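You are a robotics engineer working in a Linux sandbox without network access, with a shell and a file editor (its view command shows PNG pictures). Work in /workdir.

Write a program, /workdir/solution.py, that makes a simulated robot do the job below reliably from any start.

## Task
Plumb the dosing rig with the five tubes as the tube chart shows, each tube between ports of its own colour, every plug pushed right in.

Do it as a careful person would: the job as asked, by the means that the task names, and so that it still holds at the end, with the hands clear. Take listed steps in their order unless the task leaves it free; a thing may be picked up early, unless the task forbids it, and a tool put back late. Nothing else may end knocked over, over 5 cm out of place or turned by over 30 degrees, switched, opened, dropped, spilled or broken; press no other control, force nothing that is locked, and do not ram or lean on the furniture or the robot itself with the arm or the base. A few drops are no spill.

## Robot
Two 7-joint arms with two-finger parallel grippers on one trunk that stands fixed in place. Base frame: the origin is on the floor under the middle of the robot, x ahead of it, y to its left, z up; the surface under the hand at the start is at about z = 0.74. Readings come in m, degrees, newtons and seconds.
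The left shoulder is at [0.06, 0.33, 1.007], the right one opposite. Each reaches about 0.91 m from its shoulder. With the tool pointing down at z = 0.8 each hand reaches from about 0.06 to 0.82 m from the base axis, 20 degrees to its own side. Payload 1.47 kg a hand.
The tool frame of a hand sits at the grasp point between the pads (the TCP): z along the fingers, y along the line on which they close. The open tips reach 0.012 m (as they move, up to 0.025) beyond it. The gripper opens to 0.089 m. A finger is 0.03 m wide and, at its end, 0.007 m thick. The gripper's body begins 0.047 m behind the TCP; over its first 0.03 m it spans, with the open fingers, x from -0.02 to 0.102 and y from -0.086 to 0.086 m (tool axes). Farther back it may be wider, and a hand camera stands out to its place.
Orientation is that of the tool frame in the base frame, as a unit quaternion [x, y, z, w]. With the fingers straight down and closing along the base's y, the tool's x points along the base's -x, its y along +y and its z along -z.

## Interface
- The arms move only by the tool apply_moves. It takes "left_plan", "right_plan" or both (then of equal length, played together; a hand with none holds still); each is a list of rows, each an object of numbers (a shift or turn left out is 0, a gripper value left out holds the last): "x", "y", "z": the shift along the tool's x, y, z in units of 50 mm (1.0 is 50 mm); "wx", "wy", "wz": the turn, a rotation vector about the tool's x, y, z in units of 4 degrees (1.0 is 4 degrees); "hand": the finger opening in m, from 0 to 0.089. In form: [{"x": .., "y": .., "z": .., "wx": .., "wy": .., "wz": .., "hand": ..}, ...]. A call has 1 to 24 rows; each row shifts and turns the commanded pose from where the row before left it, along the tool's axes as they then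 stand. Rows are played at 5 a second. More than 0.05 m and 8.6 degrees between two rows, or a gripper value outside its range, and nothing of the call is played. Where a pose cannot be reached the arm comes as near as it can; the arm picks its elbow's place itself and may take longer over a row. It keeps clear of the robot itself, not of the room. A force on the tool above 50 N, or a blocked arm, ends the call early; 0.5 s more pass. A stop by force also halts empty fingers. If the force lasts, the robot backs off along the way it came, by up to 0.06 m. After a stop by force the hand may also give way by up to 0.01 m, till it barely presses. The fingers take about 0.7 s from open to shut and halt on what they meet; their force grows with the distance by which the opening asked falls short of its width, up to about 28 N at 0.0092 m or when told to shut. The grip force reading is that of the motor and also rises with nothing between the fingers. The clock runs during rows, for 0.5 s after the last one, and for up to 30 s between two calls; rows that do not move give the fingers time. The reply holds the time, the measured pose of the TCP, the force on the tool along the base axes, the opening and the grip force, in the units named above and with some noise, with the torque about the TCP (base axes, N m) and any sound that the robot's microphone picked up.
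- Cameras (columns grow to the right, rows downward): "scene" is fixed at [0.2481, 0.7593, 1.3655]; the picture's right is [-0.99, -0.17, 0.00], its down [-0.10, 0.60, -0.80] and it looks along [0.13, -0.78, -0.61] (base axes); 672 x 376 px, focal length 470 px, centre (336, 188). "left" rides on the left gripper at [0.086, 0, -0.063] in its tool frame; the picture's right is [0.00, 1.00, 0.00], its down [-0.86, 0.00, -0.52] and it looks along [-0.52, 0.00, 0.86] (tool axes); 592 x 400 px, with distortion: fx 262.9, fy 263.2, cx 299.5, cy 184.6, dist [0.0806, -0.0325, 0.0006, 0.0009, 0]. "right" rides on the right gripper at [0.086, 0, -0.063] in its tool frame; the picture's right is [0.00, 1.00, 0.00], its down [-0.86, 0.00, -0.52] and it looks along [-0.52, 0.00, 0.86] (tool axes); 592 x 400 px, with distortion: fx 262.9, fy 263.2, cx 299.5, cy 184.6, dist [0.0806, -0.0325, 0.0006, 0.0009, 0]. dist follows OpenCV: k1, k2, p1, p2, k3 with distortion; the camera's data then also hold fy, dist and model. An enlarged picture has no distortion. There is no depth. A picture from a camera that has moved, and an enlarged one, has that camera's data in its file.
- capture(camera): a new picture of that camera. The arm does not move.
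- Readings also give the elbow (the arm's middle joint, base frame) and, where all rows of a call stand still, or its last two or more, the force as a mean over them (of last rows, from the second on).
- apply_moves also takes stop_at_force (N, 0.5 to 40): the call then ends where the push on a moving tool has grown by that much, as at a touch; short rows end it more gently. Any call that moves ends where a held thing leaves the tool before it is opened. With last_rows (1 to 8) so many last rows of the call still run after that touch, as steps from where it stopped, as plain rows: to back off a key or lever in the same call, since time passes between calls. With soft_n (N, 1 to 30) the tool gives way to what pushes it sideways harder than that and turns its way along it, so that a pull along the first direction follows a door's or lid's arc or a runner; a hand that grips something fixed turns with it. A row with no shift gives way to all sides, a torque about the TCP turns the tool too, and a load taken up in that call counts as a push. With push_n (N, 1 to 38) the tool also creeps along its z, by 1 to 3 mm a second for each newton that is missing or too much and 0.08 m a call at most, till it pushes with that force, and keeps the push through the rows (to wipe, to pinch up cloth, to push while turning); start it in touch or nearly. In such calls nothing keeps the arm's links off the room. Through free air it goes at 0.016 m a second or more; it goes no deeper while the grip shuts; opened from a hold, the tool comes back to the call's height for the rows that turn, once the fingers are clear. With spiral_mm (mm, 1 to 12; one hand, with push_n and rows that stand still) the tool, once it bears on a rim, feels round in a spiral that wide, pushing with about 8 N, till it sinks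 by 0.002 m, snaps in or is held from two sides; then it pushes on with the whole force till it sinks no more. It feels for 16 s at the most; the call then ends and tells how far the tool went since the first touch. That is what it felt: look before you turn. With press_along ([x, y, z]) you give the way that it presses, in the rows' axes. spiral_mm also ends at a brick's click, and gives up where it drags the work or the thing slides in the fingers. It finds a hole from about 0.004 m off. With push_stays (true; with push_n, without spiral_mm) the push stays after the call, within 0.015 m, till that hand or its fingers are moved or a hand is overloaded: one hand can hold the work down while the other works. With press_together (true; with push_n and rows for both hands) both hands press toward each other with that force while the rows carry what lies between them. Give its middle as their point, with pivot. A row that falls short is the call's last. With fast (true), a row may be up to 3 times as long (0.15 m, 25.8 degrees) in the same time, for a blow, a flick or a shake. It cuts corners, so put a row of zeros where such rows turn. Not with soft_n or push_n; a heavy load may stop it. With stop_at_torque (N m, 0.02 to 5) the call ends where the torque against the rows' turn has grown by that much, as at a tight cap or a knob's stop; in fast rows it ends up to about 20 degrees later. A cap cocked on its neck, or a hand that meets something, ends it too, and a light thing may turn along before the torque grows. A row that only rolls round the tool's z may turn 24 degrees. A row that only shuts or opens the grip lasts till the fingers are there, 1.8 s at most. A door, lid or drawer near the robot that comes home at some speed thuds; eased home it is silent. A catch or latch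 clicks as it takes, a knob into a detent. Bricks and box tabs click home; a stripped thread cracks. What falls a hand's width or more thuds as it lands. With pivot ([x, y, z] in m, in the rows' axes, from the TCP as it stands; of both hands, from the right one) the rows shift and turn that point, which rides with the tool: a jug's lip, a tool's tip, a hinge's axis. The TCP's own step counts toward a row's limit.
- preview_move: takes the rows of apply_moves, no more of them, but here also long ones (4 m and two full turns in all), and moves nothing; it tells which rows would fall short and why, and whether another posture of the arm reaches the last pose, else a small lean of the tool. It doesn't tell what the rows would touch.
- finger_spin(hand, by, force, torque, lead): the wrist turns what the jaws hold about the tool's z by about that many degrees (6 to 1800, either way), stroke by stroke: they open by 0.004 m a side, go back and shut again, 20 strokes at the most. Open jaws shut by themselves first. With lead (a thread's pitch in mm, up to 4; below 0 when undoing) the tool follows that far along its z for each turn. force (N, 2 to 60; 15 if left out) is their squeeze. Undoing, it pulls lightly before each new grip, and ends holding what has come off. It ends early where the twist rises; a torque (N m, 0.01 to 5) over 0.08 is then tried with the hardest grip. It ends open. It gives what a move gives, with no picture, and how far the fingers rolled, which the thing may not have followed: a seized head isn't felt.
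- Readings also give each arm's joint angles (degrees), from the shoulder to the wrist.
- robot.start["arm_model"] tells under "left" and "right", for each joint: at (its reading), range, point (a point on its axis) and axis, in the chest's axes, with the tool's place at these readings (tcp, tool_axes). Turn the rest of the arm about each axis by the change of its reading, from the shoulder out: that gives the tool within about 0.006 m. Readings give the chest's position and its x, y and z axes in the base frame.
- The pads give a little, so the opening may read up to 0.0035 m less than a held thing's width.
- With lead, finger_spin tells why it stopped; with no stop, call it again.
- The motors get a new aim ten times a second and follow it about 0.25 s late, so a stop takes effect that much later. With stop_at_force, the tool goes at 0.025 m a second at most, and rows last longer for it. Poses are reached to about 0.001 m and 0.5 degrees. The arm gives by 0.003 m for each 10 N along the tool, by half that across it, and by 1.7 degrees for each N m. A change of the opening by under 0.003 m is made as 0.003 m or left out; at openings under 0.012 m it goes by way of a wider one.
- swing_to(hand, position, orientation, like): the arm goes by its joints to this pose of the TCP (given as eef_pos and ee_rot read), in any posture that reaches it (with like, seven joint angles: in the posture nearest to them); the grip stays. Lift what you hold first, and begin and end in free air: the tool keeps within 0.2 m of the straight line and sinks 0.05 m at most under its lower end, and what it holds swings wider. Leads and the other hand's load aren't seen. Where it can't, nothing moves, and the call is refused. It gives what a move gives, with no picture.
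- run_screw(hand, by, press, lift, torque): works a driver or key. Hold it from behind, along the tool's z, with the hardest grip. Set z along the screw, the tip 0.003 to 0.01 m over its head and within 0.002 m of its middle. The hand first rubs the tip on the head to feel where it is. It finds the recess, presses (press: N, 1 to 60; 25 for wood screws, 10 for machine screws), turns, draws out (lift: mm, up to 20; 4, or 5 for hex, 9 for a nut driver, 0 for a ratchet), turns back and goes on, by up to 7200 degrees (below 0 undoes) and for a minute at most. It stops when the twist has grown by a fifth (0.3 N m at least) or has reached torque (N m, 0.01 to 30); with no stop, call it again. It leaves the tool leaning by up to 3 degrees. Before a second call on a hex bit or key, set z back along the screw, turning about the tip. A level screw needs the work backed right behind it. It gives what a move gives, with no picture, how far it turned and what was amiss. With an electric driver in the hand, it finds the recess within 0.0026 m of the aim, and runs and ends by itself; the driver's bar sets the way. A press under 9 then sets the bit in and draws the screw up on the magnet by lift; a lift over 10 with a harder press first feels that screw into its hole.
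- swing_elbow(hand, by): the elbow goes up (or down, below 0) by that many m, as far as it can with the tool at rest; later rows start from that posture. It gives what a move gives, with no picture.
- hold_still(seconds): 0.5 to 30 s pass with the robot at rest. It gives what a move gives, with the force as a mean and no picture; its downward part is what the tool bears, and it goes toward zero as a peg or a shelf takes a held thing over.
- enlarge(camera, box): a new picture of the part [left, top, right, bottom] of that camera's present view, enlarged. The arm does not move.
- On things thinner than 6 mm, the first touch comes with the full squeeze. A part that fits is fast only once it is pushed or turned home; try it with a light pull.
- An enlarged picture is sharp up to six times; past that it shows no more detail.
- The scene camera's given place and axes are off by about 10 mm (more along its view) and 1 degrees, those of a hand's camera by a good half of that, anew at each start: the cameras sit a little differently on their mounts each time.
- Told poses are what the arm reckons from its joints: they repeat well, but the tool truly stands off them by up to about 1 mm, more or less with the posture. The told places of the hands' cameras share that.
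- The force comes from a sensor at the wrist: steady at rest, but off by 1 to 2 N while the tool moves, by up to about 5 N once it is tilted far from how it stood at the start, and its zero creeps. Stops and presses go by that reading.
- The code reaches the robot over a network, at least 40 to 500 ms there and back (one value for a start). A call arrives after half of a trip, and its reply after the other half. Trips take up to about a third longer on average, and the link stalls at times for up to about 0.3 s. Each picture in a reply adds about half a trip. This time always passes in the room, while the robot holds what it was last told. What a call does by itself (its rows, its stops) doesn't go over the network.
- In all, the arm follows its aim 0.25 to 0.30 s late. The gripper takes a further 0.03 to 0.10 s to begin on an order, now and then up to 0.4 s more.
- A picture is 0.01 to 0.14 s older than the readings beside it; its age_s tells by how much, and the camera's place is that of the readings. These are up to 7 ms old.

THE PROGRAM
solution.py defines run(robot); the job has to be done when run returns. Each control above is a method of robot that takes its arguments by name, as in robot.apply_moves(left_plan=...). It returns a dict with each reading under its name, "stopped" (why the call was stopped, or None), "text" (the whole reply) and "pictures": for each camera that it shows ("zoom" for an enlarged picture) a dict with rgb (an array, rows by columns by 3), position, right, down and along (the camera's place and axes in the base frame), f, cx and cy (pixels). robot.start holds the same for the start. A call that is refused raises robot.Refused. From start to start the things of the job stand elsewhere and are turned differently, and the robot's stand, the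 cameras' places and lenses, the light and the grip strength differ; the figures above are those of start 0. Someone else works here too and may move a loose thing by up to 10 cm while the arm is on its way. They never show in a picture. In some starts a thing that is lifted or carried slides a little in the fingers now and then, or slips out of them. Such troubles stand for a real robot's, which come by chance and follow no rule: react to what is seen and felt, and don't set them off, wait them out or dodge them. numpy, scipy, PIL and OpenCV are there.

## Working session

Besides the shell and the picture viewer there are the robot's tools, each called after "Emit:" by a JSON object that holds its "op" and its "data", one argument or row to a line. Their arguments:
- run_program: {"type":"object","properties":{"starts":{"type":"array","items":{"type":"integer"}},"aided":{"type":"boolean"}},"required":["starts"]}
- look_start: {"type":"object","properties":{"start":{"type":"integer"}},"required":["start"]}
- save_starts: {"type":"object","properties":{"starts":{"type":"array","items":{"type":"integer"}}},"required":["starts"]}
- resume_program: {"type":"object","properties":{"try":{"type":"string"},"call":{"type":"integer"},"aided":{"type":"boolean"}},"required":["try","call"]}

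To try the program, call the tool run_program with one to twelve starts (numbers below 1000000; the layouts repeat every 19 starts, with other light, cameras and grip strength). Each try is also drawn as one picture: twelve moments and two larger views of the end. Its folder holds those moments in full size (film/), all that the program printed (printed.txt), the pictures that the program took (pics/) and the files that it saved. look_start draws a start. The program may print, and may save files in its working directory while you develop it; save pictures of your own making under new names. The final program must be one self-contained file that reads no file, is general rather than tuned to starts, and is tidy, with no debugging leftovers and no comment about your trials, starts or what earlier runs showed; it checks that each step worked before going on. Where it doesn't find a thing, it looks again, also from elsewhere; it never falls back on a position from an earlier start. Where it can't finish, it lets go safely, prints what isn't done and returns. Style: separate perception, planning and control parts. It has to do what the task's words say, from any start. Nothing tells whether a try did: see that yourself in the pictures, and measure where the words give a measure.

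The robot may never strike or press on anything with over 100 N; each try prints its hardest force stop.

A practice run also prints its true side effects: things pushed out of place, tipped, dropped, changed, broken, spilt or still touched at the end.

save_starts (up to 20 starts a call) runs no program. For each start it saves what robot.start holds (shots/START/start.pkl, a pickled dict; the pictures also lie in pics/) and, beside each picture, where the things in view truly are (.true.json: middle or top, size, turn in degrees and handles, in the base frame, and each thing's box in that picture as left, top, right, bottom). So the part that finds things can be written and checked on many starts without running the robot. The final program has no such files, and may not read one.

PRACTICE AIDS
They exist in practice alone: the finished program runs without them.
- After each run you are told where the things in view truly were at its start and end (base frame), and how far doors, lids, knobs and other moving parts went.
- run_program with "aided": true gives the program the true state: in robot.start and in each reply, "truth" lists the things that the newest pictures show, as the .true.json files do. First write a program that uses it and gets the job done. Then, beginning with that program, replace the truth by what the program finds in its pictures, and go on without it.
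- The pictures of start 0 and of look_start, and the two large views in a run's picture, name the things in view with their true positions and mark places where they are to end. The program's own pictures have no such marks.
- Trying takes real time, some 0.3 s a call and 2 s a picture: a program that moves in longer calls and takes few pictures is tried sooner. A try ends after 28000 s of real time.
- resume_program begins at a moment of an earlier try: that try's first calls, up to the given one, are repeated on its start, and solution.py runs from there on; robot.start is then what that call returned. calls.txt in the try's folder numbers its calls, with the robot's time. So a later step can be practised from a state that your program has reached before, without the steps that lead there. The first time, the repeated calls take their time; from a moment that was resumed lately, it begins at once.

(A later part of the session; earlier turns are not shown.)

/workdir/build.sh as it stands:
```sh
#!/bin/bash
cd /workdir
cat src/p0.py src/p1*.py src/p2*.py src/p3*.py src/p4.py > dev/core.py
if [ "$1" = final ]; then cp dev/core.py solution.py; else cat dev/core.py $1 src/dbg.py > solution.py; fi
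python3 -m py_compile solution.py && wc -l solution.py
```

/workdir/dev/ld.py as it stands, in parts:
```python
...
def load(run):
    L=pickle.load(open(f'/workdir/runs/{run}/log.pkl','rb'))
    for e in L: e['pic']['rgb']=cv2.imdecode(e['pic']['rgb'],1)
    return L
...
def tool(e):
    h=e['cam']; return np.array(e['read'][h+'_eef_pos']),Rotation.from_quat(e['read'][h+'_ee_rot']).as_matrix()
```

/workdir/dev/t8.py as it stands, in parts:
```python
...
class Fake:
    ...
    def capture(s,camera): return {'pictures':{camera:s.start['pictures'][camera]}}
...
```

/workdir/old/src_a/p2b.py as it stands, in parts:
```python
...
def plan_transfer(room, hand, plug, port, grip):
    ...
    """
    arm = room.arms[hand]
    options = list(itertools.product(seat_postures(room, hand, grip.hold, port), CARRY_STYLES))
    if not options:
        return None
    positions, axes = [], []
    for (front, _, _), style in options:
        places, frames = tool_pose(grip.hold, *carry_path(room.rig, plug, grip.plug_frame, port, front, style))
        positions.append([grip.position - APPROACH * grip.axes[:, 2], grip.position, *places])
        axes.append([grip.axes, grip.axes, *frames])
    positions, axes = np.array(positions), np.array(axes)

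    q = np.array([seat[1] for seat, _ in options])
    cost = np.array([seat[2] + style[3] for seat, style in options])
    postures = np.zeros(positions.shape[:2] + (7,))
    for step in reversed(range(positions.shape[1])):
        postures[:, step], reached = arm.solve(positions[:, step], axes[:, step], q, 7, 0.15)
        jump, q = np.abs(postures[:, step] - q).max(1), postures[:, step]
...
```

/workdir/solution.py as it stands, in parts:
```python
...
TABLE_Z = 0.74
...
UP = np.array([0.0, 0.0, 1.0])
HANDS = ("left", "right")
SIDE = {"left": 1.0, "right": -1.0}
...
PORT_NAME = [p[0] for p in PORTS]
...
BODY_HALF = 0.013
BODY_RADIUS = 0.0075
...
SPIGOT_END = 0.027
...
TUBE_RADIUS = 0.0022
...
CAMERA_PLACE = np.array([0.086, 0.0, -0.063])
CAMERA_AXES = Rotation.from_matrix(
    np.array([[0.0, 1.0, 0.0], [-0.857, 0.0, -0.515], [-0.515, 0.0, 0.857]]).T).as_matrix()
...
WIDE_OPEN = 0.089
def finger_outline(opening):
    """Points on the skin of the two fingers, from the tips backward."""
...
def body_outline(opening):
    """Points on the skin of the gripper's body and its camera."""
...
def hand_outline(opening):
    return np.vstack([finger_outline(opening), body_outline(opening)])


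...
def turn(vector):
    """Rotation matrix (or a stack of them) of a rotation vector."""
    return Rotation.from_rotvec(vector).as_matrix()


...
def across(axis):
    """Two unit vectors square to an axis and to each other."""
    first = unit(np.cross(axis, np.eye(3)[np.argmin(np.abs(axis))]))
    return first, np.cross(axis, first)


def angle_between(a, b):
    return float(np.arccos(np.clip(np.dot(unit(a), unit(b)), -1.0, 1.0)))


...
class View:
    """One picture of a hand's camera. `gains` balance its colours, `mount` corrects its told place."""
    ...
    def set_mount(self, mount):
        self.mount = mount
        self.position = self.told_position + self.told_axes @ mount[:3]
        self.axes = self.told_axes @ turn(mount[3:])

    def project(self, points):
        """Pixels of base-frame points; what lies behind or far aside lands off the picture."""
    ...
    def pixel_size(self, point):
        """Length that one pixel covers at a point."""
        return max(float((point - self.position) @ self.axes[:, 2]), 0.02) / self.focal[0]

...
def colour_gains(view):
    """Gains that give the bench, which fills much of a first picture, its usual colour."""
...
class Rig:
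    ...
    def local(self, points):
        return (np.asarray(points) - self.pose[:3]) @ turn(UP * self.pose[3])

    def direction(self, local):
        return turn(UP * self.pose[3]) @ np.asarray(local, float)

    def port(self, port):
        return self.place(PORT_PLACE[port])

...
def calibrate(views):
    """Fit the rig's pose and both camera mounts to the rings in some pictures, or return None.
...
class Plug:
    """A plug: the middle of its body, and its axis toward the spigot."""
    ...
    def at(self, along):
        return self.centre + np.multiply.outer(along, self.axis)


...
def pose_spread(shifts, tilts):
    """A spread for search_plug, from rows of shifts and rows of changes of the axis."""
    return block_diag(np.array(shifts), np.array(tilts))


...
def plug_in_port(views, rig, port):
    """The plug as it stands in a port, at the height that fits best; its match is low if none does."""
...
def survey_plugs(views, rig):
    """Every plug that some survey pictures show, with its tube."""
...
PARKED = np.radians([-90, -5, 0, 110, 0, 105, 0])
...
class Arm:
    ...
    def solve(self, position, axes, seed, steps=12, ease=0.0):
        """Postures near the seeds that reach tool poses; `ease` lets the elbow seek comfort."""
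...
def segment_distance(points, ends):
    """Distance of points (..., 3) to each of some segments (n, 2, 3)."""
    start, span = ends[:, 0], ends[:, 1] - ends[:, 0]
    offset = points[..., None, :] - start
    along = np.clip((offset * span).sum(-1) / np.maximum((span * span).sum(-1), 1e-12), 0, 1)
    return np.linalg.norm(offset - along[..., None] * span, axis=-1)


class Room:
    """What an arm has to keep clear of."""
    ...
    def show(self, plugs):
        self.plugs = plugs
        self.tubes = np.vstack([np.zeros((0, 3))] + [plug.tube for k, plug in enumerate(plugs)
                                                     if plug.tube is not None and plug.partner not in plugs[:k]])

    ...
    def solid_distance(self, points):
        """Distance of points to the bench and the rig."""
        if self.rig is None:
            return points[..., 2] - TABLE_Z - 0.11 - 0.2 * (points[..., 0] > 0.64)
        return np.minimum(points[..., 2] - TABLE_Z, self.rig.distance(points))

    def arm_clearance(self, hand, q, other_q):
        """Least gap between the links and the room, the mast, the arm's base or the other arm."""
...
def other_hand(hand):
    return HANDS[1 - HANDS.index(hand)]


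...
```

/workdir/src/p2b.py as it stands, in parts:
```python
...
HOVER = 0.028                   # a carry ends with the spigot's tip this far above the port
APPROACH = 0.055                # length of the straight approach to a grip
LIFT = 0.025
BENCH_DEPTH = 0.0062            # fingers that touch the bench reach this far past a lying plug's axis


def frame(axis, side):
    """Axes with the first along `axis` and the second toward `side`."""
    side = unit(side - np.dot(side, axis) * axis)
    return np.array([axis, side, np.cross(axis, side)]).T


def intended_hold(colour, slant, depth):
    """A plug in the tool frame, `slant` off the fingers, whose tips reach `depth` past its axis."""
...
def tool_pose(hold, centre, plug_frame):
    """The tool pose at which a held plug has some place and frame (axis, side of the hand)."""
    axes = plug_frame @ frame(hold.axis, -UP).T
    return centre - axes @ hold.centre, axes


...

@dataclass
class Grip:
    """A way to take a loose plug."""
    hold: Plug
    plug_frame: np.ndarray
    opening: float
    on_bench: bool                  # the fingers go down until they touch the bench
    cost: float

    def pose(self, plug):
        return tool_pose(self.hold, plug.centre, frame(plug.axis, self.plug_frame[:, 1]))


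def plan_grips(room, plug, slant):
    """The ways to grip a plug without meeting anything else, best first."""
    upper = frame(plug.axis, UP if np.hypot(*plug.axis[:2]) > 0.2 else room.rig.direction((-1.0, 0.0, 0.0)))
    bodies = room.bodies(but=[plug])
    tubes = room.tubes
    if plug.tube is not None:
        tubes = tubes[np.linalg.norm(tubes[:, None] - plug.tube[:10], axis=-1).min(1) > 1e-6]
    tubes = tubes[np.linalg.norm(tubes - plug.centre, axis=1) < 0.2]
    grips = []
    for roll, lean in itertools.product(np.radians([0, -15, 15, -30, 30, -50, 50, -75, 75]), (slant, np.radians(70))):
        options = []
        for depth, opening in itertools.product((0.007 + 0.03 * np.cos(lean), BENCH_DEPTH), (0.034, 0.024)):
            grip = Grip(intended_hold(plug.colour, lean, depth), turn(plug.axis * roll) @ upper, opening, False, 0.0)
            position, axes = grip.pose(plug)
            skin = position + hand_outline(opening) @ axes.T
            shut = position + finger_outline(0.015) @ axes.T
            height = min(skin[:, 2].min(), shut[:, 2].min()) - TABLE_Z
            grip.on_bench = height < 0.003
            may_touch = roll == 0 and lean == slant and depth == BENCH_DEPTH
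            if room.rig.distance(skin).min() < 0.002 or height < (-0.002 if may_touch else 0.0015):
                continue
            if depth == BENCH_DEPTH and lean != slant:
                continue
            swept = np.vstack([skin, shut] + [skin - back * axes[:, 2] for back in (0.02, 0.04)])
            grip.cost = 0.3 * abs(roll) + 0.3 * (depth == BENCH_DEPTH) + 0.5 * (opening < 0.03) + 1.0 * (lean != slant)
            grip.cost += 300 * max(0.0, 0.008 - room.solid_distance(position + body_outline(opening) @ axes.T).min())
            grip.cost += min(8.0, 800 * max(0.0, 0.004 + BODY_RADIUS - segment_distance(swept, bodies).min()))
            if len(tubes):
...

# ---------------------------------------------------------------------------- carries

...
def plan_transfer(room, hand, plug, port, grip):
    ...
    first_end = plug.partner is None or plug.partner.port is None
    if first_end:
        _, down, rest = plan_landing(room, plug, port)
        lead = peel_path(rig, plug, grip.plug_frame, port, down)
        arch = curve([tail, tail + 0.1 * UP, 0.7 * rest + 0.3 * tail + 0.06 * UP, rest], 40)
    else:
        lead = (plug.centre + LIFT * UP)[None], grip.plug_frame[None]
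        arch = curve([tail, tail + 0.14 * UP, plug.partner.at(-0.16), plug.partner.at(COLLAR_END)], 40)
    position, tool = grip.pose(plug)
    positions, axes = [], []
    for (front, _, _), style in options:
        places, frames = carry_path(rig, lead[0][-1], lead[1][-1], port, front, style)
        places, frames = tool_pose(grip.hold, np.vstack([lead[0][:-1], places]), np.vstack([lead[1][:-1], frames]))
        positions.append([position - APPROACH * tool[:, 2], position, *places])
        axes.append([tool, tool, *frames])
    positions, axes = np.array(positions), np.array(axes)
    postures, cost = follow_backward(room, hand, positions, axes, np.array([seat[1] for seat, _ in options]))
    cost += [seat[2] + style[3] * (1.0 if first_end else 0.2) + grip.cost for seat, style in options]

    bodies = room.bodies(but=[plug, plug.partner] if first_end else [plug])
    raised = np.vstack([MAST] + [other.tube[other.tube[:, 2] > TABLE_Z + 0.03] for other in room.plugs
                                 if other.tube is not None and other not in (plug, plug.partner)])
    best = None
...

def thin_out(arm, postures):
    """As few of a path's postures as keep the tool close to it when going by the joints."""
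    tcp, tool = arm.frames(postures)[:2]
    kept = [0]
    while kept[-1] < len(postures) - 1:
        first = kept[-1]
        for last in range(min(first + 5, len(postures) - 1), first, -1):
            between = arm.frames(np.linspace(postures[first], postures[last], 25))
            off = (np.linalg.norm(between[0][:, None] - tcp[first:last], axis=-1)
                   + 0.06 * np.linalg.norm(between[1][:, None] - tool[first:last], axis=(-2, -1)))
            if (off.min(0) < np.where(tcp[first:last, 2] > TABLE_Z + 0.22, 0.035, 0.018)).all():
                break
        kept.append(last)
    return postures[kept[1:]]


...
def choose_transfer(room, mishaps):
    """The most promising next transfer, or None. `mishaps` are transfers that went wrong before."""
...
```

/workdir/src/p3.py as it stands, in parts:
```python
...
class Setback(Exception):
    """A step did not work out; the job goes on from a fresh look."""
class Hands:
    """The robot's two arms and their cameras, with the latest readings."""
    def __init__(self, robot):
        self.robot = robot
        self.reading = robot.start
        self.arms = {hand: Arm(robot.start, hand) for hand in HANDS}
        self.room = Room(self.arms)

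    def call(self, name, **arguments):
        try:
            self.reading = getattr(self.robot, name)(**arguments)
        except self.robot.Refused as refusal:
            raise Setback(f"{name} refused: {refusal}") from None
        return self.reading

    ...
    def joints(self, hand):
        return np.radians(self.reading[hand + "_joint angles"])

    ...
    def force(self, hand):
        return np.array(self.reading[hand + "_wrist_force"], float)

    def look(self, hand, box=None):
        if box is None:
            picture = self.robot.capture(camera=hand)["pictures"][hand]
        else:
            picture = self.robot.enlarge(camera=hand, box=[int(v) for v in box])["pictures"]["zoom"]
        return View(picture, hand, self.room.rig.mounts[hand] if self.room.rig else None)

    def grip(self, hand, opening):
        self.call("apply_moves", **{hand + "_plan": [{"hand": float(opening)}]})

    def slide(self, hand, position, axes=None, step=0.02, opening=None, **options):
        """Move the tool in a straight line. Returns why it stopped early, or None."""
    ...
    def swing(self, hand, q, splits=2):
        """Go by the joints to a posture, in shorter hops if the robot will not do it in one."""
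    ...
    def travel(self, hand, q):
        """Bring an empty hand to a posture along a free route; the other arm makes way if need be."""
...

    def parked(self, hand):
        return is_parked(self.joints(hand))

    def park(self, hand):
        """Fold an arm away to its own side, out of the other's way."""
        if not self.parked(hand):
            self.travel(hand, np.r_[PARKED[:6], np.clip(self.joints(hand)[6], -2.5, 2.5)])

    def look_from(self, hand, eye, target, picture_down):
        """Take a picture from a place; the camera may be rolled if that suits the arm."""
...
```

```bash
cd /workdir; python3 - <<'EOF'
import pickle,numpy as np
from scipy.spatial.transform import Rotation
np.set_printoptions(precision=4,suppress=True)
for n in (0,3,7,12,17):
    st=pickle.load(open(f'shots/{n}/start.pkl','rb'))
    for h in ('left',):
        p=st['pictures'][h]; R=Rotation.from_quat(st[h+'_ee_rot']).as_matrix()
        print(n,(np.array(p['position'])-st[h+'_eef_pos'])@R,np.array(p['along'])@R,p['f'],p['cx'],p['cy'],np.asarray(p['rgb']).shape,st['arm_model'][h]['range'][6])
EOF
python3 - <<'EOF'
s=open('/workdir/src/p2b.py').read()
a=s.index('@dataclass\nclass Grip'); b=s.index('# ---------------------------------------------------------------------------- carries')
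s=s[:a]+'''@dataclass
class Grip:
    """A way to take a plug."""
    hold: Plug
    plug_frame: np.ndarray
    position: np.ndarray
    axes: np.ndarray
    slant: float
    opening: float
    shortfall: float                # how much sooner than wished the bench stops the fingers
    cost: float = 0.0


def make_grip(plug, side, slant, opening):
    """The grip from one side of a plug, as deep as the bench allows."""
    plug_frame, depth = frame(plug.axis, side), 0.007 + 0.03 * np.cos(slant)
    position, axes = tool_pose(intended_hold(plug.colour, slant, depth), plug.centre, plug_frame)
    tips = position + np.vstack([finger_outline(opening), finger_outline(2 * BODY_RADIUS)]) @ axes.T
    shortfall = max(0.0, TABLE_Z + 0.001 - tips[:, 2].min()) / max(plug_frame[2, 1], 0.05)
    hold = intended_hold(plug.colour, slant, depth - shortfall)
    return Grip(hold, plug_frame, *tool_pose(hold, plug.centre, plug_frame), slant, opening, shortfall)


def plan_grips(room, plug, slant):
    """The ways to grip a plug without meeting anything else, best first."""
    upper = frame(plug.axis, UP if np.hypot(*plug.axis[:2]) > 0.2 else room.rig.direction((-1.0, 0.0, 0.0)))[:, 1]
    bodies = room.bodies(but=[plug])
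    tubes = room.tubes
    if plug.tube is not None:
        tubes = tubes[cdist(tubes, plug.tube[:10]).min(1) > 1e-6]
    tubes = tubes[np.linalg.norm(tubes - plug.centre, axis=1) < 0.2]
    grips = []
    for roll, lean in itertools.product(np.radians([0, -15, 15, -30, 30, -50, 50, -75, 75]), (slant, np.radians(70))):
        options = []
        for opening in (0.034, 0.024):
            grip = make_grip(plug, turn(plug.axis * roll) @ upper, lean, opening)
            skin = grip.position + hand_outline(opening) @ grip.axes.T
            room_for_body = room.solid_distance(grip.position + body_outline(opening) @ grip.axes.T).min()
            if (min(room.rig.distance(skin).min(), room_for_body) < 0.002
                    or grip.shortfall > (0.0075 if roll == 0 and lean == slant else 0.0035)):
                continue
            shut = grip.position + finger_outline(2 * BODY_RADIUS) @ grip.axes.T
            swept = np.vstack([skin, shut] + [skin - back * grip.axes[:, 2] for back in (0.02, 0.04)])
            grip.cost = (0.3 * abs(roll) + 80 * grip.shortfall + 0.5 * (opening < 0.03) + 1.0 * (lean != slant)
                         + 300 * max(0.0, 0.008 - room_for_body)
                         + min(8.0, 800 * max(0.0, 0.004 + BODY_RADIUS - segment_distance(swept, bodies).min())))
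            if len(tubes):
                weights = np.where(np.linalg.norm(tubes - plug.centre, axis=1) < 0.04, 900, 250)
                grip.cost += (weights * np.clip(0.005 + TUBE_RADIUS - cdist(swept, tubes).min(0), 0, None)).max()
            options.append(grip)
        grips += sorted(options, key=lambda grip: grip.cost)[:1]
    return sorted(grips, key=lambda grip: grip.cost)


'''+s[b:]
s=s.replace('''BENCH_DEPTH = 0.0062            # fingers that touch the bench reach this far past a lying plug's axis
''','')
s=s.replace('''    position, tool = grip.pose(plug)
''','')
s=s.replace('''[position - APPROACH * tool[:, 2], position, *places]''','''[grip.position - APPROACH * grip.axes[:, 2], grip.position, *places]''').replace("[tool, tool, *frames]","[grip.axes, grip.axes, *frames]")
s=s.replace('''def thin_out(''','''def plan_seat(room, hand, hold, place, front, q):
    """The tool pose that has a held plug home in the port at `place`, or None.

    The plug may lean a little if the arm, now at `q`, could not bring it quite upright.
    """
    aside = np.cross(UP, front)
    for lean in np.radians([0, 2.5, -2.5, 5, -5]):
        plug_frame = turn(lean * aside) @ frame(-UP, front)
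        tip = place - (SPIGOT_END - BODY_HALF) * UP
        position, axes = tool_pose(hold, tip - SPIGOT_END * plug_frame[:, 0], plug_frame)
        posture, reached = room.arms[hand].solve(position[None], axes[None], q[None], 15)
        body = position + body_outline(2 * BODY_RADIUS) @ axes.T
        if reached[0] and room.arm_clearance(hand, posture, PARKED)[0] > -0.002 and room.solid_distance(body).min() > 0:
            return position, axes
    return None


def thin_out(''')
open('/workdir/src/p2b.py','w').write(s)

s=open('/workdir/src/p3.py').read()
s=s.replace('''        self.room = Room(self.arms)
''','''        self.room = Room(self.arms)
        self.gains = dict.fromkeys(HANDS, 1.0)
        self.gains = {hand: colour_gains(self.view(hand, robot.start["pictures"][hand])) for hand in HANDS}
''')
a=s.index('    def look(self'); b=s.index('    def grip(self')
s=s[:a]+'''    def heard(self, sound):
        return any(line.startswith("heard") and sound in line for line in self.reading["text"].splitlines())

    def view(self, hand, picture):
        mount = self.room.rig.mounts[hand] if self.room.rig else np.zeros(6)
        return View(picture, hand, self.opening(hand), self.gains[hand], mount)

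    def look(self, hand):
        return self.view(hand, self.robot.capture(camera=hand)["pictures"][hand])

    def zoom(self, hand, point, reach):
        """An enlarged picture of what lies within some reach of a point."""
        position, axes = self.pose(hand)
        right, down, along = (axes @ CAMERA_AXES).T
        whole = self.view(hand, dict(self.robot.start["pictures"][hand], position=position + axes @ CAMERA_PLACE,
                                     right=right, down=down, along=along))
        size = np.array([whole.width, whole.height])
        half = size * min(0.49, reach / whole.pixel_size(point) / whole.height)
        middle = np.clip(whole.project(point), half, size - half)
        box = [int(v) for v in (*(middle - half), *(middle + half))]
        return self.view(hand, self.robot.enlarge(camera=hand, box=box)["pictures"]["zoom"])

'''+s[b:]
s=s.replace('''    def parked(self, hand):''','''    def withdraw(self, hand):
        """Take an empty hand back and up, if it is down among things."""
        position, axes = self.pose(hand)
        if position[2] < TABLE_Z + 0.16:
            self.slide(hand, position - 0.02 * axes[:, 2] + 0.07 * UP, stop_at_force=12)

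    def parked(self, hand):''')
open('/workdir/src/p3.py','w').write(s)
EOF
cat > src/p3b.py <<'EOF'


# ---------------------------------------------------------------------------- handling a plug

SQUEEZE = 0.004                 # an opening to ask for that gives the hardest grip on a plug
RELEASE = 0.026
PUSH = 24.0                     # N
HOME_DEPTH = SPIGOT_END - BODY_HALF
PROUD = 0.0035                  # a plug that stands higher than this in its port is not home


def holds_plug(hands, hand):
    return 0.0105 < hands.opening(hand) < 0.0175


def take(hands, hand, plug, grip):
    """From the start of the approach, find a plug closely and grip it. Returns the grip made."""
    views = []
    for distance in (APPROACH, 0.024):
        hands.slide(hand, grip.position - distance * grip.axes[:, 2], grip.axes, opening=grip.opening)
        views.append(hands.zoom(hand, plug.centre, 0.038))
        spread = pose_spread(0.0025 * np.eye(3), 0.1 * np.array(across(plug.axis)))
        plug = search_plug(views, plug, spread * (1.0 if len(views) == 1 else 0.6))
        if plug.match < 0.35:
            raise Setback(f"the {plug.colour} plug is not where it was seen")
        grip = make_grip(plug, grip.plug_frame[:, 1], grip.slant, grip.opening)
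    ahead = grip.axes[:, 2]
    hands.slide(hand, grip.position - 0.016 * ahead, grip.axes)
    touched = hands.slide(hand, grip.position + (0.004 if grip.shortfall > 0.001 else 0.0) * ahead, grip.axes,
                          step=0.003, stop_at_force=3)
    position = hands.pose(hand)[0]
    if touched and (grip.position - position) @ ahead > 0.003:
        hands.slide(hand, position - 0.03 * ahead)
        raise Setback(f"the fingers met something beside the {plug.colour} plug")
    if touched:
        hands.slide(hand, position - 0.001 * ahead)
    hands.grip(hand, SQUEEZE)
    if not holds_plug(hands, hand):
        hands.grip(hand, grip.opening)
        hands.slide(hand, position - 0.03 * ahead)
        raise Setback(f"the fingers did not close squarely on the {plug.colour} plug")
    return grip


def measure_hold(hands, hand, hold, reach=0.036):
    """A close picture of the plug in a hand, and the plug's pose in the tool frame."""
    position, axes = hands.pose(hand)
    guess = Plug(hold.colour, position + axes @ hold.centre, axes @ hold.axis)
    view = hands.zoom(hand, guess.at(0.012), reach)
    x, y, z = axes.T
    for doubt in (1.0, 2.2):
        spread = pose_spread([0.0025 * doubt * x, 0.0008 * y, 0.002 * doubt * z],
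                             [0.09 * doubt * np.cross(y, guess.axis), 0.025 * y])
        plug = search_plug([view], guess, spread, rounds=14, count=200)
        if plug.match > 0.45:
            return view, Plug(hold.colour, (plug.centre - position) @ axes, plug.axis @ axes, plug.match)
    raise Setback(f"the {hold.colour} plug does not show between the fingers")


def carry(hands, hand, postures):
    for q in postures:
        try:
            hands.swing(hand, q)
        finally:
            if not holds_plug(hands, hand):
                raise Setback("the plug slipped out of the fingers")
        if np.linalg.norm(hands.force(hand)) > 8.0:
            raise Setback("the tube is caught")


def aim(hands, hand, hold, port, front):
    """Bring a held plug just above a port by sight. Returns the hold and the tool pose for home."""
    place = hands.room.rig.port(port)
    for height in (0.013, 0.006):
        view, hold = measure_hold(hands, hand, hold)
        ring = measure_ring(view, port, place, 0.004)
        place = place if ring is None else ring
        home = plan_seat(hands.room, hand, hold, place, front, hands.joints(hand))
        if home is None:
            raise Setback(f"the {hold.colour} plug has turned too far in the fingers")
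        hands.slide(hand, home[0] + (HOME_DEPTH + height) * UP, home[1], step=0.01)
    return hold, home


def push_home(hands, hand, level):
    """Push a plug that has entered its port down until the tool is near a level and bears hard."""
    position = hands.pose(hand)[0]
    hands.slide(hand, np.r_[position[:2], level - 0.010], step=0.0012, stop_at_force=PUSH)


def insert(hands, hand, hold, port, front):
    """Put a held plug into a port, feeling for the hole if the spigot meets the rim."""
    for spiral in (5, 7, 9):
        hold, (home, axes) = aim(hands, hand, hold, port, front)
        hands.slide(hand, home + (HOME_DEPTH - 0.005) * UP, axes, step=0.002, stop_at_force=2.5)
        down = hands.pose(hand)[1].T @ -UP
        hands.call("apply_moves", **{hand + "_plan": [{}] * 3}, push_n=10, spiral_mm=spiral, press_along=down.tolist())
        position = hands.pose(hand)[0]
        if not holds_plug(hands, hand):
            raise Setback("the plug slipped out of the fingers")
        if position[2] - home[2] < HOME_DEPTH - 0.004:
            push_home(hands, hand, home[2])
            return
        hands.slide(hand, position + (HOVER - 0.004) * UP, step=0.01)
    raise Setback(f"the plug did not find its way into {PORT_NAME[port]}")


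def let_go(hands, hand, port):
    """Leave a plug in its port and check from close by that it is home."""
    hands.grip(hand, RELEASE)
    position, axes = hands.pose(hand)
    hands.slide(hand, position - 0.03 * axes[:, 2] + 0.003 * UP, step=0.01)
    view = hands.zoom(hand, hands.room.rig.port(port) + BODY_HALF * UP, 0.036)
    plug = plug_in_port([view], hands.room.rig, port)
    print("   close", round(plug.match, 2), round((plug.centre[2] - hands.room.rig.port(port)[2] - BODY_HALF) * 1000, 1))


def put_back(hands, hand, postures):
    """Carry a plug back along the way it came and lay it down."""
    carry(hands, hand, thin_out(hands.arms[hand], postures[::-1]))
    hands.slide(hand, hands.pose(hand)[0] - LIFT * UP, step=0.004, stop_at_force=3)


def run_transfer(hands, transfer):
    hand, room, arm = transfer.hand, hands.room, hands.arms[transfer.hand]
    hands.park(other_hand(hand))
    hands.grip(hand, transfer.grip.opening)
    hands.travel(hand, transfer.above)
    grip = take(hands, hand, transfer.plug, transfer.grip)
    try:
        hands.slide(hand, hands.pose(hand)[0] + LIFT * UP, step=0.01)
        carry(hands, hand, thin_out(arm, transfer.carry))
        insert(hands, hand, grip.hold, transfer.port, transfer.front)
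    except Setback:
        if holds_plug(hands, hand):
            here = np.argmin(np.linalg.norm(transfer.carry - hands.joints(hand), axis=1))
            put_back(hands, hand, np.vstack([transfer.carry[:here + 1], hands.joints(hand)]))
        raise
    room.show([plug for plug in room.plugs if plug not in (transfer.plug, transfer.plug.partner)])
    room.tubes = np.vstack([room.tubes, transfer.arch])
    let_go(hands, hand, transfer.port)
EOF
cat > src/p4.py <<'EOF'


# ======================================================================================
# The job
# ======================================================================================

# Camera stations as (eye, target, the picture's down) in the rig's frame, for the left hand;
# the right hand's are mirrored about the middle of the row.
CALIBRATION_STATIONS = (
    ((-0.08, 0.10, 0.27), (0.02, 0.06, 0.05), (1.0, 0.0, 0.0)),
    ((-0.03, -0.02, 0.26), (-0.02, 0.12, 0.05), (0.0, 1.0, 0.0)),
    ((0.02, 0.08, 0.26), (-0.05, 0.08, 0.05), (-1.0, 0.0, 0.0)),
    ((-0.03, 0.20, 0.26), (-0.02, 0.08, 0.05), (0.0, -1.0, 0.0)),
)
SURVEY_STATIONS = (
    ((-0.02, 0.13, 0.38), (-0.13, 0.13, 0.0), (-1.0, 0.0, 0.0)),
    ((-0.19, 0.16, 0.37), (-0.12, 0.15, 0.0), (1.0, 0.0, 0.0)),
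)


def tour(hands, hand, stations):
    """(posture, picture) from those of some stations that a hand can get to."""
    rig, stops = hands.room.rig, []
    mirror, middle = np.array([1.0, SIDE[hand], 1.0]), np.array([0.0, -0.04, 0.0])
    for eye, target, picture_down in stations:
        try:
            view = hands.look_from(hand, rig.place(middle + mirror * eye), rig.place(middle + mirror * target),
                                   rig.direction(mirror * picture_down))
            stops.append((hands.joints(hand), view))
        except Setback as setback:
            print("a view was left out:", setback)
    return stops


def find_rig(hands):
    """Find the rig, then view it with each hand turned several ways to calibrate the cameras.

    Returns the postures and pictures of the first survey.
    """
    views = [hands.view(hand, hands.robot.start["pictures"][hand]) for hand in HANDS]
    rig = calibrate(views)
    for x, hand in itertools.product((0.52, 0.62, 0.42), HANDS):
        if rig is None:
            views.append(hands.look_from(hand, np.array([x - 0.12, 0.1 * SIDE[hand], 1.10]),
                                         np.array([x, 0.0, 0.79]), np.array([1.0, 0.0, 0.0])))
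            rig = calibrate(views)
    if rig is None:
        raise Setback("the rig is not in sight")
    hands.room.rig, stops = rig, []
    for hand in HANDS:
        hands.park(other_hand(hand))
        views += [view for _, view in tour(hands, hand, CALIBRATION_STATIONS)]
        stops += tour(hands, hand, SURVEY_STATIONS)
    hands.room.rig = calibrate(views + [view for _, view in stops]) or rig
    return stops


def survey_again(hands, stops):
    """New pictures from the postures of the first survey, whose corrections they take over."""
    views = []
    for hand in sorted(HANDS, key=hands.parked):
        hands.park(other_hand(hand))
        hands.grip(hand, WIDE_OPEN if hands.pose(hand)[0][2] > TABLE_Z + 0.25 else hands.opening(hand))
        own = [(q, view) for q, view in stops if view.hand == hand]
        for q, first in sorted(own, key=lambda stop: np.abs(stop[0] - hands.joints(hand)).max()):
            hands.travel(hand, q)
            hands.grip(hand, WIDE_OPEN)
            views.append(hands.look(hand))
            views[-1].set_mount(first.mount)
    return views


def run(robot):
    hands = Hands(robot)
    room, mishaps = hands.room, []
    stops = find_rig(hands)
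    views = [view for _, view in stops]
    for _ in range(MOST_TRANSFERS):
        room.show(survey_plugs(views, room.rig))
        note_survey(hands, views)
        transfer = choose_transfer(room, mishaps)
        if transfer is None:
            break
        note_transfer(hands, transfer)
        try:
            run_transfer(hands, transfer)
        except Setback as setback:
            print("setback:", setback)
            mishaps.append(transfer)
            hands.grip(transfer.hand, 0.034)
        hands.withdraw(transfer.hand)
        views = survey_again(hands, stops)
    for hand in HANDS:
        hands.park(hand)
EOF
python3 - <<'EOF'
s=open('/workdir/src/p4.py').read()
s=s.replace('''        hands.grip(hand, WIDE_OPEN if hands.pose(hand)[0][2] > TABLE_Z + 0.25 else hands.opening(hand))
''','')
open('/workdir/src/p4.py','w').write(s)
s=open('/workdir/src/p3.py').read()
s=s.replace('''        self.call("apply_moves", **{hand + "_plan": [{"hand": float(opening)}]})''','''        if abs(self.opening(hand) - opening) > 0.002:
            self.call("apply_moves", **{hand + "_plan": [{"hand": float(opening)}]})''')
open('/workdir/src/p3.py','w').write(s)
EOF
cat > dev/notes.py <<'EOF'

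MOST_TRANSFERS=13
def _last_truth():
    seen={}
    for e in LOG[-4:]:
        for t in e['truth'] or []:
            if t['name'].endswith('tube plug'): seen[t['name'],tuple(np.round(t['centre'],2))]=t
    return list(seen.values())
def note_survey(hands,views):
    rig=hands.room.rig; P=hands.room.plugs; T=_last_truth()
    SURVEYS.append(dict(rig=(rig.pose,rig.mounts),gains=hands.gains,ids=[v.log_id for v in views],mounts=[v.mount for v in views]))
    print('SURVEY',len(SURVEYS)-1,[v.log_id for v in views],'n',len(P),'in',sorted(p.port for p in P if p.port is not None),file=SPY.trace)
    for p in P:
        ts=[t for t in T if t['name'].startswith(p.colour)]
        d=min([np.array(t['centre'])-p.at(0.003) for t in ts],key=np.linalg.norm)*1e3 if ts else np.zeros(3)
        print('     ',p.colour[:4],rig.local(p.centre).round(3),p.axis.round(2),'m%.2f'%p.match,'err',d.round(0),'port',p.port,'->',P.index(p.partner) if p.partner else None,'%.2f'%getattr(p,'score',0),file=SPY.trace)
def note_transfer(hands,T):
    rig=hands.room.rig
    s='%s %s %s dip %d -> %d cost %.1f grip %.1f sl %d az %d'%(T.hand[0],T.plug.colour[0],rig.local(T.plug.centre).round(2),np.degrees(np.arcsin(-T.plug.axis[2])),T.port,T.cost,T.grip.cost,np.degrees(T.grip.slant).round(),np.degrees(np.arcsin(T.front[1])).round())
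    print('TRANSFER',s,file=SPY.trace,flush=True); print(s)
EOF
cat > src/dbg.py <<'EOF'

# ---- development wrapper
import pickle, time, traceback, builtins
np.set_printoptions(precision=4, suppress=True, linewidth=220)
LOG = []; SURVEYS = []; SPY = None
def print(*a, file=None, **k):
    if file is None and SPY is not None: builtins.print('>>', *a, file=SPY.trace, flush=True)
    if file is not None or VERBOSE or not str(a[0]).startswith(' '): builtins.print(*a, file=file, **k)
VERBOSE = False
class _Spy:
    def __init__(s, robot):
        s.r = robot; s.start = robot.start; s.Refused = robot.Refused; s.n = 0; s.last = robot.start; s.t0 = time.time()
        s.trace = open('trace.txt', 'w')
    def __getattr__(s, name):
        def f(**kw):
            t = time.time()
            try: r = getattr(s.r, name)(**kw)
            except s.Refused as e:
                print('REFUSED', name, e, file=s.trace); raise
            s.n += 1
            if name in ('capture', 'enlarge'):
                p = dict(list(r['pictures'].values())[0]); p['rgb'] = cv2.imencode('.png', np.ascontiguousarray(p['rgb']))[1]
                LOG.append(dict(n=s.n, cam=kw['camera'], pic=p, box=kw.get('box'), truth=r.get('truth'), read={k: v for k, v in s.last.items() if k not in ('pictures', 'truth', 'arm_model')}))
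                print(s.n, name, kw, 'view', len(LOG) - 1, file=s.trace, flush=True)
            elif 't' in r:
                s.last = r; h = kw.get('hand') or ('left' if 'left_plan' in kw else 'right')
                ex = [l[:110] for l in r['text'].split('\n') if not l.startswith(('left_', 'right_', 'chest', 't:')) and 'joints allow' not in l]
                print(s.n, name[:5], h[0], 't', r['t'], 'w%.0f+%.1f' % (t - s.t0, time.time() - t), r[h + '_eef_pos'], 'q', np.round(r[h + '_joint angles']).astype(int).tolist(), 'F', r[h + '_wrist_force'], 'o', r[h + '_opening'], {k: v for k, v in kw.items() if k in ('stop_at_force', 'push_n', 'spiral_mm')} or '', ex or '', file=s.trace, flush=True)
            return r
        return f
_view = Hands.view
def _v(self, hand, picture):
    v = _view(self, hand, picture); v.log_id = len(LOG) - 1
    if LOG and 'gains' not in LOG[-1] and LOG[-1]['cam'] == hand: LOG[-1].update(gains=v.gains, mount=v.mount)
    return v
Hands.view = _v
_search = search_plug
def search_plug(views, plug, spread, **k):
    r = _search(views, plug, spread, **k)
    if k.get('count') != 64:
        LOG[-1]['fit'] = (plug.colour, plug.centre, plug.axis, r.centre, r.axis, r.match)
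        ts = [np.array(t['centre']) - r.at(0.003) for t in LOG[-1]['truth'] or [] if t['name'] == plug.colour + ' tube plug']
        print('     fit m%.2f' % r.match, 'moved', ((r.centre - plug.centre) * 1e3).round(1), '%.1f deg' % np.degrees(angle_between(r.axis, plug.axis)), 'axis', r.axis.round(3), 'truth', (min(ts, key=np.linalg.norm) * 1e3).round(1) if ts else '', file=SPY.trace)
    return r
_ring = measure_ring
def measure_ring(view, port, place, reach=0.006):
    r = _ring(view, port, place, reach)
    if reach == 0.004: print('     ring', None if r is None else ((r - place) * 1e3).round(1), file=SPY.trace)
    return r
_run = run
def run(robot):
    global SPY
    SPY = _Spy(robot)
    try: _run(SPY)
    finally:
        pickle.dump(LOG, open('log.pkl', 'wb')); pickle.dump(SURVEYS, open('surveys.pkl', 'wb'))
        print('calls', SPY.n, 'wall %.0f' % (time.time() - SPY.t0), 'cpu %.0f' % time.process_time())
EOF
sed -i 's/MOST_TRANSFERS=13/MOST_TRANSFERS=4/' dev/notes.py; ./build.sh dev/notes.py; python3 -m pyflakes solution.py 2>/dev/null | head
```

```text
0 [ 0.087   0.0006 -0.0629] [-0.5166  0.0004  0.8563] 262.9 299.5 184.6 (400, 592, 3) [-175.0, 175.0]
3 [ 0.0859  0.0014 -0.0633] [-0.5162  0.0013  0.8565] 262.9 299.5 184.6 (400, 592, 3) [-175.0, 175.0]
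7 [ 0.0854  0.001  -0.0633] [-0.52   -0.0002  0.8542] 262.9 299.5 184.6 (400, 592, 3) [-175.0, 175.0]
12 [ 0.0862  0.0014 -0.0634] [-0.5175 -0.0007  0.8557] 262.9 299.5 184.6 (400, 592, 3) [-175.0, 175.0]
17 [ 0.0846 -0.0002 -0.0631] [-0.5154  0.0008  0.8569] 262.9 299.5 184.6 (400, 592, 3) [-175.0, 175.0]
1677 solution.py
```

Emit:
{"op": "run_program", "data": {
  "starts": [0,3,1,7],
  "aided": true
}}

```text
start 0: the program ran to its end; ended at 386 s after 196 calls; force stops 0; side effects: none; picture: runs/019_start0/film.png
truly, at the start (base frame, m): green tube middle [0.272, 0.068, 0.744]; green tube plug middle [0.291, 0.224, 0.747], turned -7.0 degrees; green tube plug middle [0.25, -0.087, 0.748], turned -175.0 degrees; blue tube middle [0.26, -0.07, 0.743]; blue tube plug middle [0.254, 0.087, 0.747], turned 173.0 degrees; blue tube plug middle [0.268, -0.227, 0.747], turned 22.0 degrees; green tube middle [0.332, 0.103, 0.743]; green tube plug middle [0.334, 0.26, 0.747], turned 178.0 degrees; green tube plug middle [0.331, -0.054, 0.747], turned 1.0 degrees; blue tube middle [0.339, -0.037, 0.743]; blue tube plug middle [0.346, 0.12, 0.747], turned 173.0 degrees; blue tube plug middle [0.333, -0.194, 0.747], turned 4.0 degrees; yellow tube middle [0.391, 0.171, 0.743]; yellow tube plug middle [0.382, 0.328, 0.747], turned 177.0 degrees; yellow tube plug middle [0.401, 0.014, 0.747], turned 8.0 degrees; purple carpet specimen middle [0.36, 0.525, 0.745], turned -92.0 degrees
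truly, at the end (base frame, m): green tube middle [0.473, -0.022, 0.826]; green tube plug middle [0.478, 0.074, 0.811], turned 9.0 degrees; green tube plug middle [0.415, -0.135, 0.752], turned 149.0 degrees; blue tube middle [0.488, -0.027, 0.887]; blue tube plug middle [0.478, 0.033, 0.812], turned 0.0 degrees; blue tube plug middle [0.491, -0.065, 0.796], turned 123.0 degrees; green tube middle [0.29, 0.092, 0.743]; green tube plug middle [0.306, 0.244, 0.748], turned -16.0 degrees; green tube plug middle [0.328, -0.057, 0.748], turned -158.0 degrees; blue tube middle [0.339, -0.037, 0.744]; blue tube plug middle [0.346, 0.119, 0.748], turned -3.0 degrees; blue tube plug middle [0.332, -0.194, 0.748], turned 177.0 degrees; yellow tube middle [0.398, 0.189, 0.75]; yellow tube plug middle [0.379, 0.326, 0.747], turned -136.0 degrees; yellow tube plug middle [0.305, 0.092, 0.749], turned -85.0 degrees; pressure bar middle [0.28, -0.595, 0.754], turned -88.0 degrees
l g [-0.19  0.13  0.01] dip -2 -> 4 cost 1.5 grip 0.3 sl 84 az 0
l b [-0.22 -0.01  0.01] dip -5 -> 5 cost 0.7 grip 0.3 sl 84 az 0
l b [-0.06 -0.26  0.02] dip 31 -> 7 cost 0.9 grip 0.5 sl 80 az 0
r y [-0.1   0.23  0.01] dip -1 -> 8 cost 2.4 grip 0.8 sl 80 az 36
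setback: the yellow plug does not show between the fingers
calls 196 wall 364 cpu 28

start 3: the program ran to its end; ended at 379 s after 206 calls; force stops 0; side effects: none; picture: runs/019_start3/film.png
truly, at the start (base frame, m): green tube middle [0.387, 0.109, 0.743]; green tube plug middle [0.379, 0.266, 0.747], turned -177.0 degrees; green tube plug middle [0.397, -0.048, 0.747], turned 4.0 degrees; blue tube middle [0.415, -0.008, 0.743]; blue tube plug middle [0.433, 0.148, 0.747], turned 169.0 degrees; blue tube plug middle [0.398, -0.164, 0.747], turned 0.0 degrees; green tube middle [0.469, 0.178, 0.743]; green tube plug middle [0.49, 0.334, 0.747], turned 172.0 degrees; green tube plug middle [0.451, 0.022, 0.747], turned -6.0 degrees; blue tube middle [0.522, -0.156, 0.743]; blue tube plug middle [0.516, 0.0, 0.747], turned 179.0 degrees; blue tube plug middle [0.528, -0.313, 0.747], turned 8.0 degrees; yellow tube middle [0.551, 0.155, 0.743]; yellow tube plug middle [0.552, 0.312, 0.747], turned 173.0 degrees; yellow tube plug middle [0.549, -0.002, 0.747], turned 4.0 degrees; purple carpet specimen middle [0.51, 0.475, 0.745], turned -92.0 degrees
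truly, at the end (base frame, m): green tube middle [0.421, 0.125, 0.751]; green tube plug middle [0.376, 0.273, 0.748], turned -148.0 degrees; green tube plug middle [0.476, -0.019, 0.749], turned 18.0 degrees; blue tube middle [0.439, -0.019, 0.746]; blue tube plug middle [0.505, 0.119, 0.748], turned 143.0 degrees; blue tube plug middle [0.397, -0.168, 0.748], turned -32.0 degrees; green tube middle [0.47, 0.178, 0.743]; green tube plug middle [0.49, 0.334, 0.748], turned 172.0 degrees; green tube plug middle [0.452, 0.022, 0.748], turned -7.0 degrees; blue tube middle [0.518, -0.154, 0.745]; blue tube plug middle [0.53, -0.001, 0.748], turned -165.0 degrees; blue tube plug middle [0.507, -0.31, 0.748], turned -3.0 degrees; yellow tube middle [0.558, 0.155, 0.743]; yellow tube plug middle [0.552, 0.312, 0.747], turned 5.0 degrees; yellow tube plug middle [0.574, -0.001, 0.747], turned 176.0 degrees
l b [-0.23 -0.21  0.01] dip -2 -> 3 cost 1.4 grip 0.3 sl 84 az -50
setback: the blue plug does not show between the fingers
r b [-0.11 -0.05  0.01] dip -5 -> 1 cost 1.2 grip 0.3 sl 84 az 12
setback: the blue plug does not show between the fingers
r g [-0.25  0.22  0.01] dip -5 -> 4 cost 1.4 grip 0.3 sl 84 az 36
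setback: the green plug does not show between the fingers
r b [-0.1  -0.05  0.01] dip -3 -> 1 cost 1.1 grip 0.3 sl 84 az 0
setback: the blue plug does not show between the fingers
calls 206 wall 357 cpu 32

start 1: the program ran to its end; ended at 438 s after 220 calls; force stops 0; side effects: none; picture: runs/019_start1/film.png
truly, at the start (base frame, m): green tube middle [0.297, -0.027, 0.743]; green tube plug middle [0.314, 0.13, 0.748], turned 168.0 degrees; green tube plug middle [0.28, -0.183, 0.748], turned -2.0 degrees; blue tube middle [0.391, -0.12, 0.745]; blue tube plug middle [0.316, 0.017, 0.747], turned 26.0 degrees; blue tube plug middle [0.459, -0.261, 0.748], turned -156.0 degrees; green tube middle [0.366, 0.033, 0.745]; green tube plug middle [0.39, 0.188, 0.747], turned -9.0 degrees; green tube plug middle [0.334, -0.121, 0.748], turned -175.0 degrees; blue tube middle [0.379, -0.194, 0.743]; blue tube plug middle [0.424, -0.044, 0.747], turned 160.0 degrees; blue tube plug middle [0.35, -0.349, 0.747], turned -8.0 degrees; yellow tube middle [0.361, -0.081, 0.749]; yellow tube plug middle [0.423, 0.063, 0.747], turned 157.0 degrees; yellow tube plug middle [0.315, -0.231, 0.747], turned -17.0 degrees; red carpet specimen middle [0.405, -0.58, 0.757], turned -88.0 degrees
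truly, at the end (base frame, m): green tube middle [0.483, 0.071, 0.856]; green tube plug middle [0.53, 0.156, 0.816], turned -30.0 degrees; green tube plug middle [0.42, -0.001, 0.764], turned 160.0 degrees; blue tube middle [0.412, -0.103, 0.743]; blue tube plug middle [0.319, 0.021, 0.748], turned -134.0 degrees; blue tube plug middle [0.476, -0.246, 0.748], turned 25.0 degrees; green tube middle [0.524, -0.179, 0.831]; green tube plug middle [0.528, -0.076, 0.811], turned -69.0 degrees; green tube plug middle [0.487, -0.304, 0.754], turned -88.0 degrees; blue tube middle [0.514, -0.116, 0.824]; blue tube plug middle [0.438, -0.01, 0.754], turned 19.0 degrees; blue tube plug middle [0.541, -0.214, 0.797], turned -158.0 degrees; yellow tube middle [0.396, -0.093, 0.744]; yellow tube plug middle [0.453, 0.054, 0.748], turned -21.0 degrees; yellow tube plug middle [0.342, -0.24, 0.748], turned 163.0 degrees; pressure bar middle [0.33, -0.745, 0.754], turned -88.0 degrees
l b [-0.18 -0.29  0.01] dip -1 -> 7 cost 1.5 grip 0.5 sl 80 az -12
r g [-0.13  0.24  0.01] dip 0 -> 4 cost 1.5 grip 0.3 sl 84 az 50
l g [-0.25 -0.12  0.01] dip 0 -> 2 cost 1.5 grip 0.3 sl 84 az -50
setback: the plug did not find its way into pump IN green
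l g [-0.19  0.17  0.01] dip 4 -> 0 cost 2.2 grip 0.1 sl 84 az -12
calls 220 wall 472 cpu 31

start 7: the program ran to its end; ended at 419 s after 191 calls; force stops 0; side effects: none; picture: runs/019_start7/film.png
truly, at the start (base frame, m): green tube middle [0.347, 0.147, 0.743]; green tube plug middle [0.351, 0.304, 0.747], turned 178.0 degrees; green tube plug middle [0.344, -0.01, 0.747], turned -1.0 degrees; blue tube middle [0.318, -0.096, 0.743]; blue tube plug middle [0.315, 0.061, 0.747], turned 176.0 degrees; blue tube plug middle [0.322, -0.253, 0.747], turned 8.0 degrees; green tube middle [0.392, -0.045, 0.743]; green tube plug middle [0.371, 0.111, 0.747], turned -173.0 degrees; green tube plug middle [0.415, -0.2, 0.747], turned 9.0 degrees; blue tube middle [0.448, -0.116, 0.743]; blue tube plug middle [0.443, 0.041, 0.747], turned 178.0 degrees; blue tube plug middle [0.454, -0.273, 0.747], turned 7.0 degrees; yellow tube middle [0.512, 0.127, 0.743]; yellow tube plug middle [0.527, 0.283, 0.747], turned 168.0 degrees; yellow tube plug middle [0.497, -0.029, 0.747], turned -1.0 degrees; purple carpet specimen middle [0.46, 0.425, 0.745], turned -92.0 degrees
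truly, at the end (base frame, m): green tube middle [0.569, 0.11, 0.846]; green tube plug middle [0.58, 0.205, 0.816], turned -7.0 degrees; green tube plug middle [0.524, 0.002, 0.759], turned 172.0 degrees; blue tube middle [0.565, 0.106, 0.85]; blue tube plug middle [0.499, 0.184, 0.76], turned -31.0 degrees; blue tube plug middle [0.579, 0.017, 0.812], turned -129.0 degrees; green tube middle [0.389, -0.043, 0.743]; green tube plug middle [0.371, 0.113, 0.748], turned -175.0 degrees; green tube plug middle [0.391, -0.199, 0.747], turned -3.0 degrees; blue tube middle [0.545, -0.093, 0.834]; blue tube plug middle [0.592, -0.165, 0.79], turned 56.0 degrees; blue tube plug middle [0.488, 0.011, 0.755], turned -180.0 degrees; yellow tube middle [0.512, 0.131, 0.743]; yellow tube plug middle [0.528, 0.287, 0.748], turned 151.0 degrees; yellow tube plug middle [0.499, -0.026, 0.748], turned 8.0 degrees; pressure bar middle [0.38, -0.695, 0.754], turned -88.0 degrees
r g [-0.23  0.3   0.01] dip 3 -> 0 cost 1.0 grip 0.0 sl 84 az 0
l b [-0.26 -0.25  0.01] dip -3 -> 3 cost 1.5 grip 0.3 sl 84 az -50
l b [-0.12 -0.27  0.01] dip -2 -> 3 cost 1.5 grip 0.3 sl 84 az -50
setback: the tube is caught
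r b [-0.1  -0.05  0.01] dip 1 -> 7 cost 2.5 grip 0.4 sl 80 az 0
calls 191 wall 371 cpu 39
```

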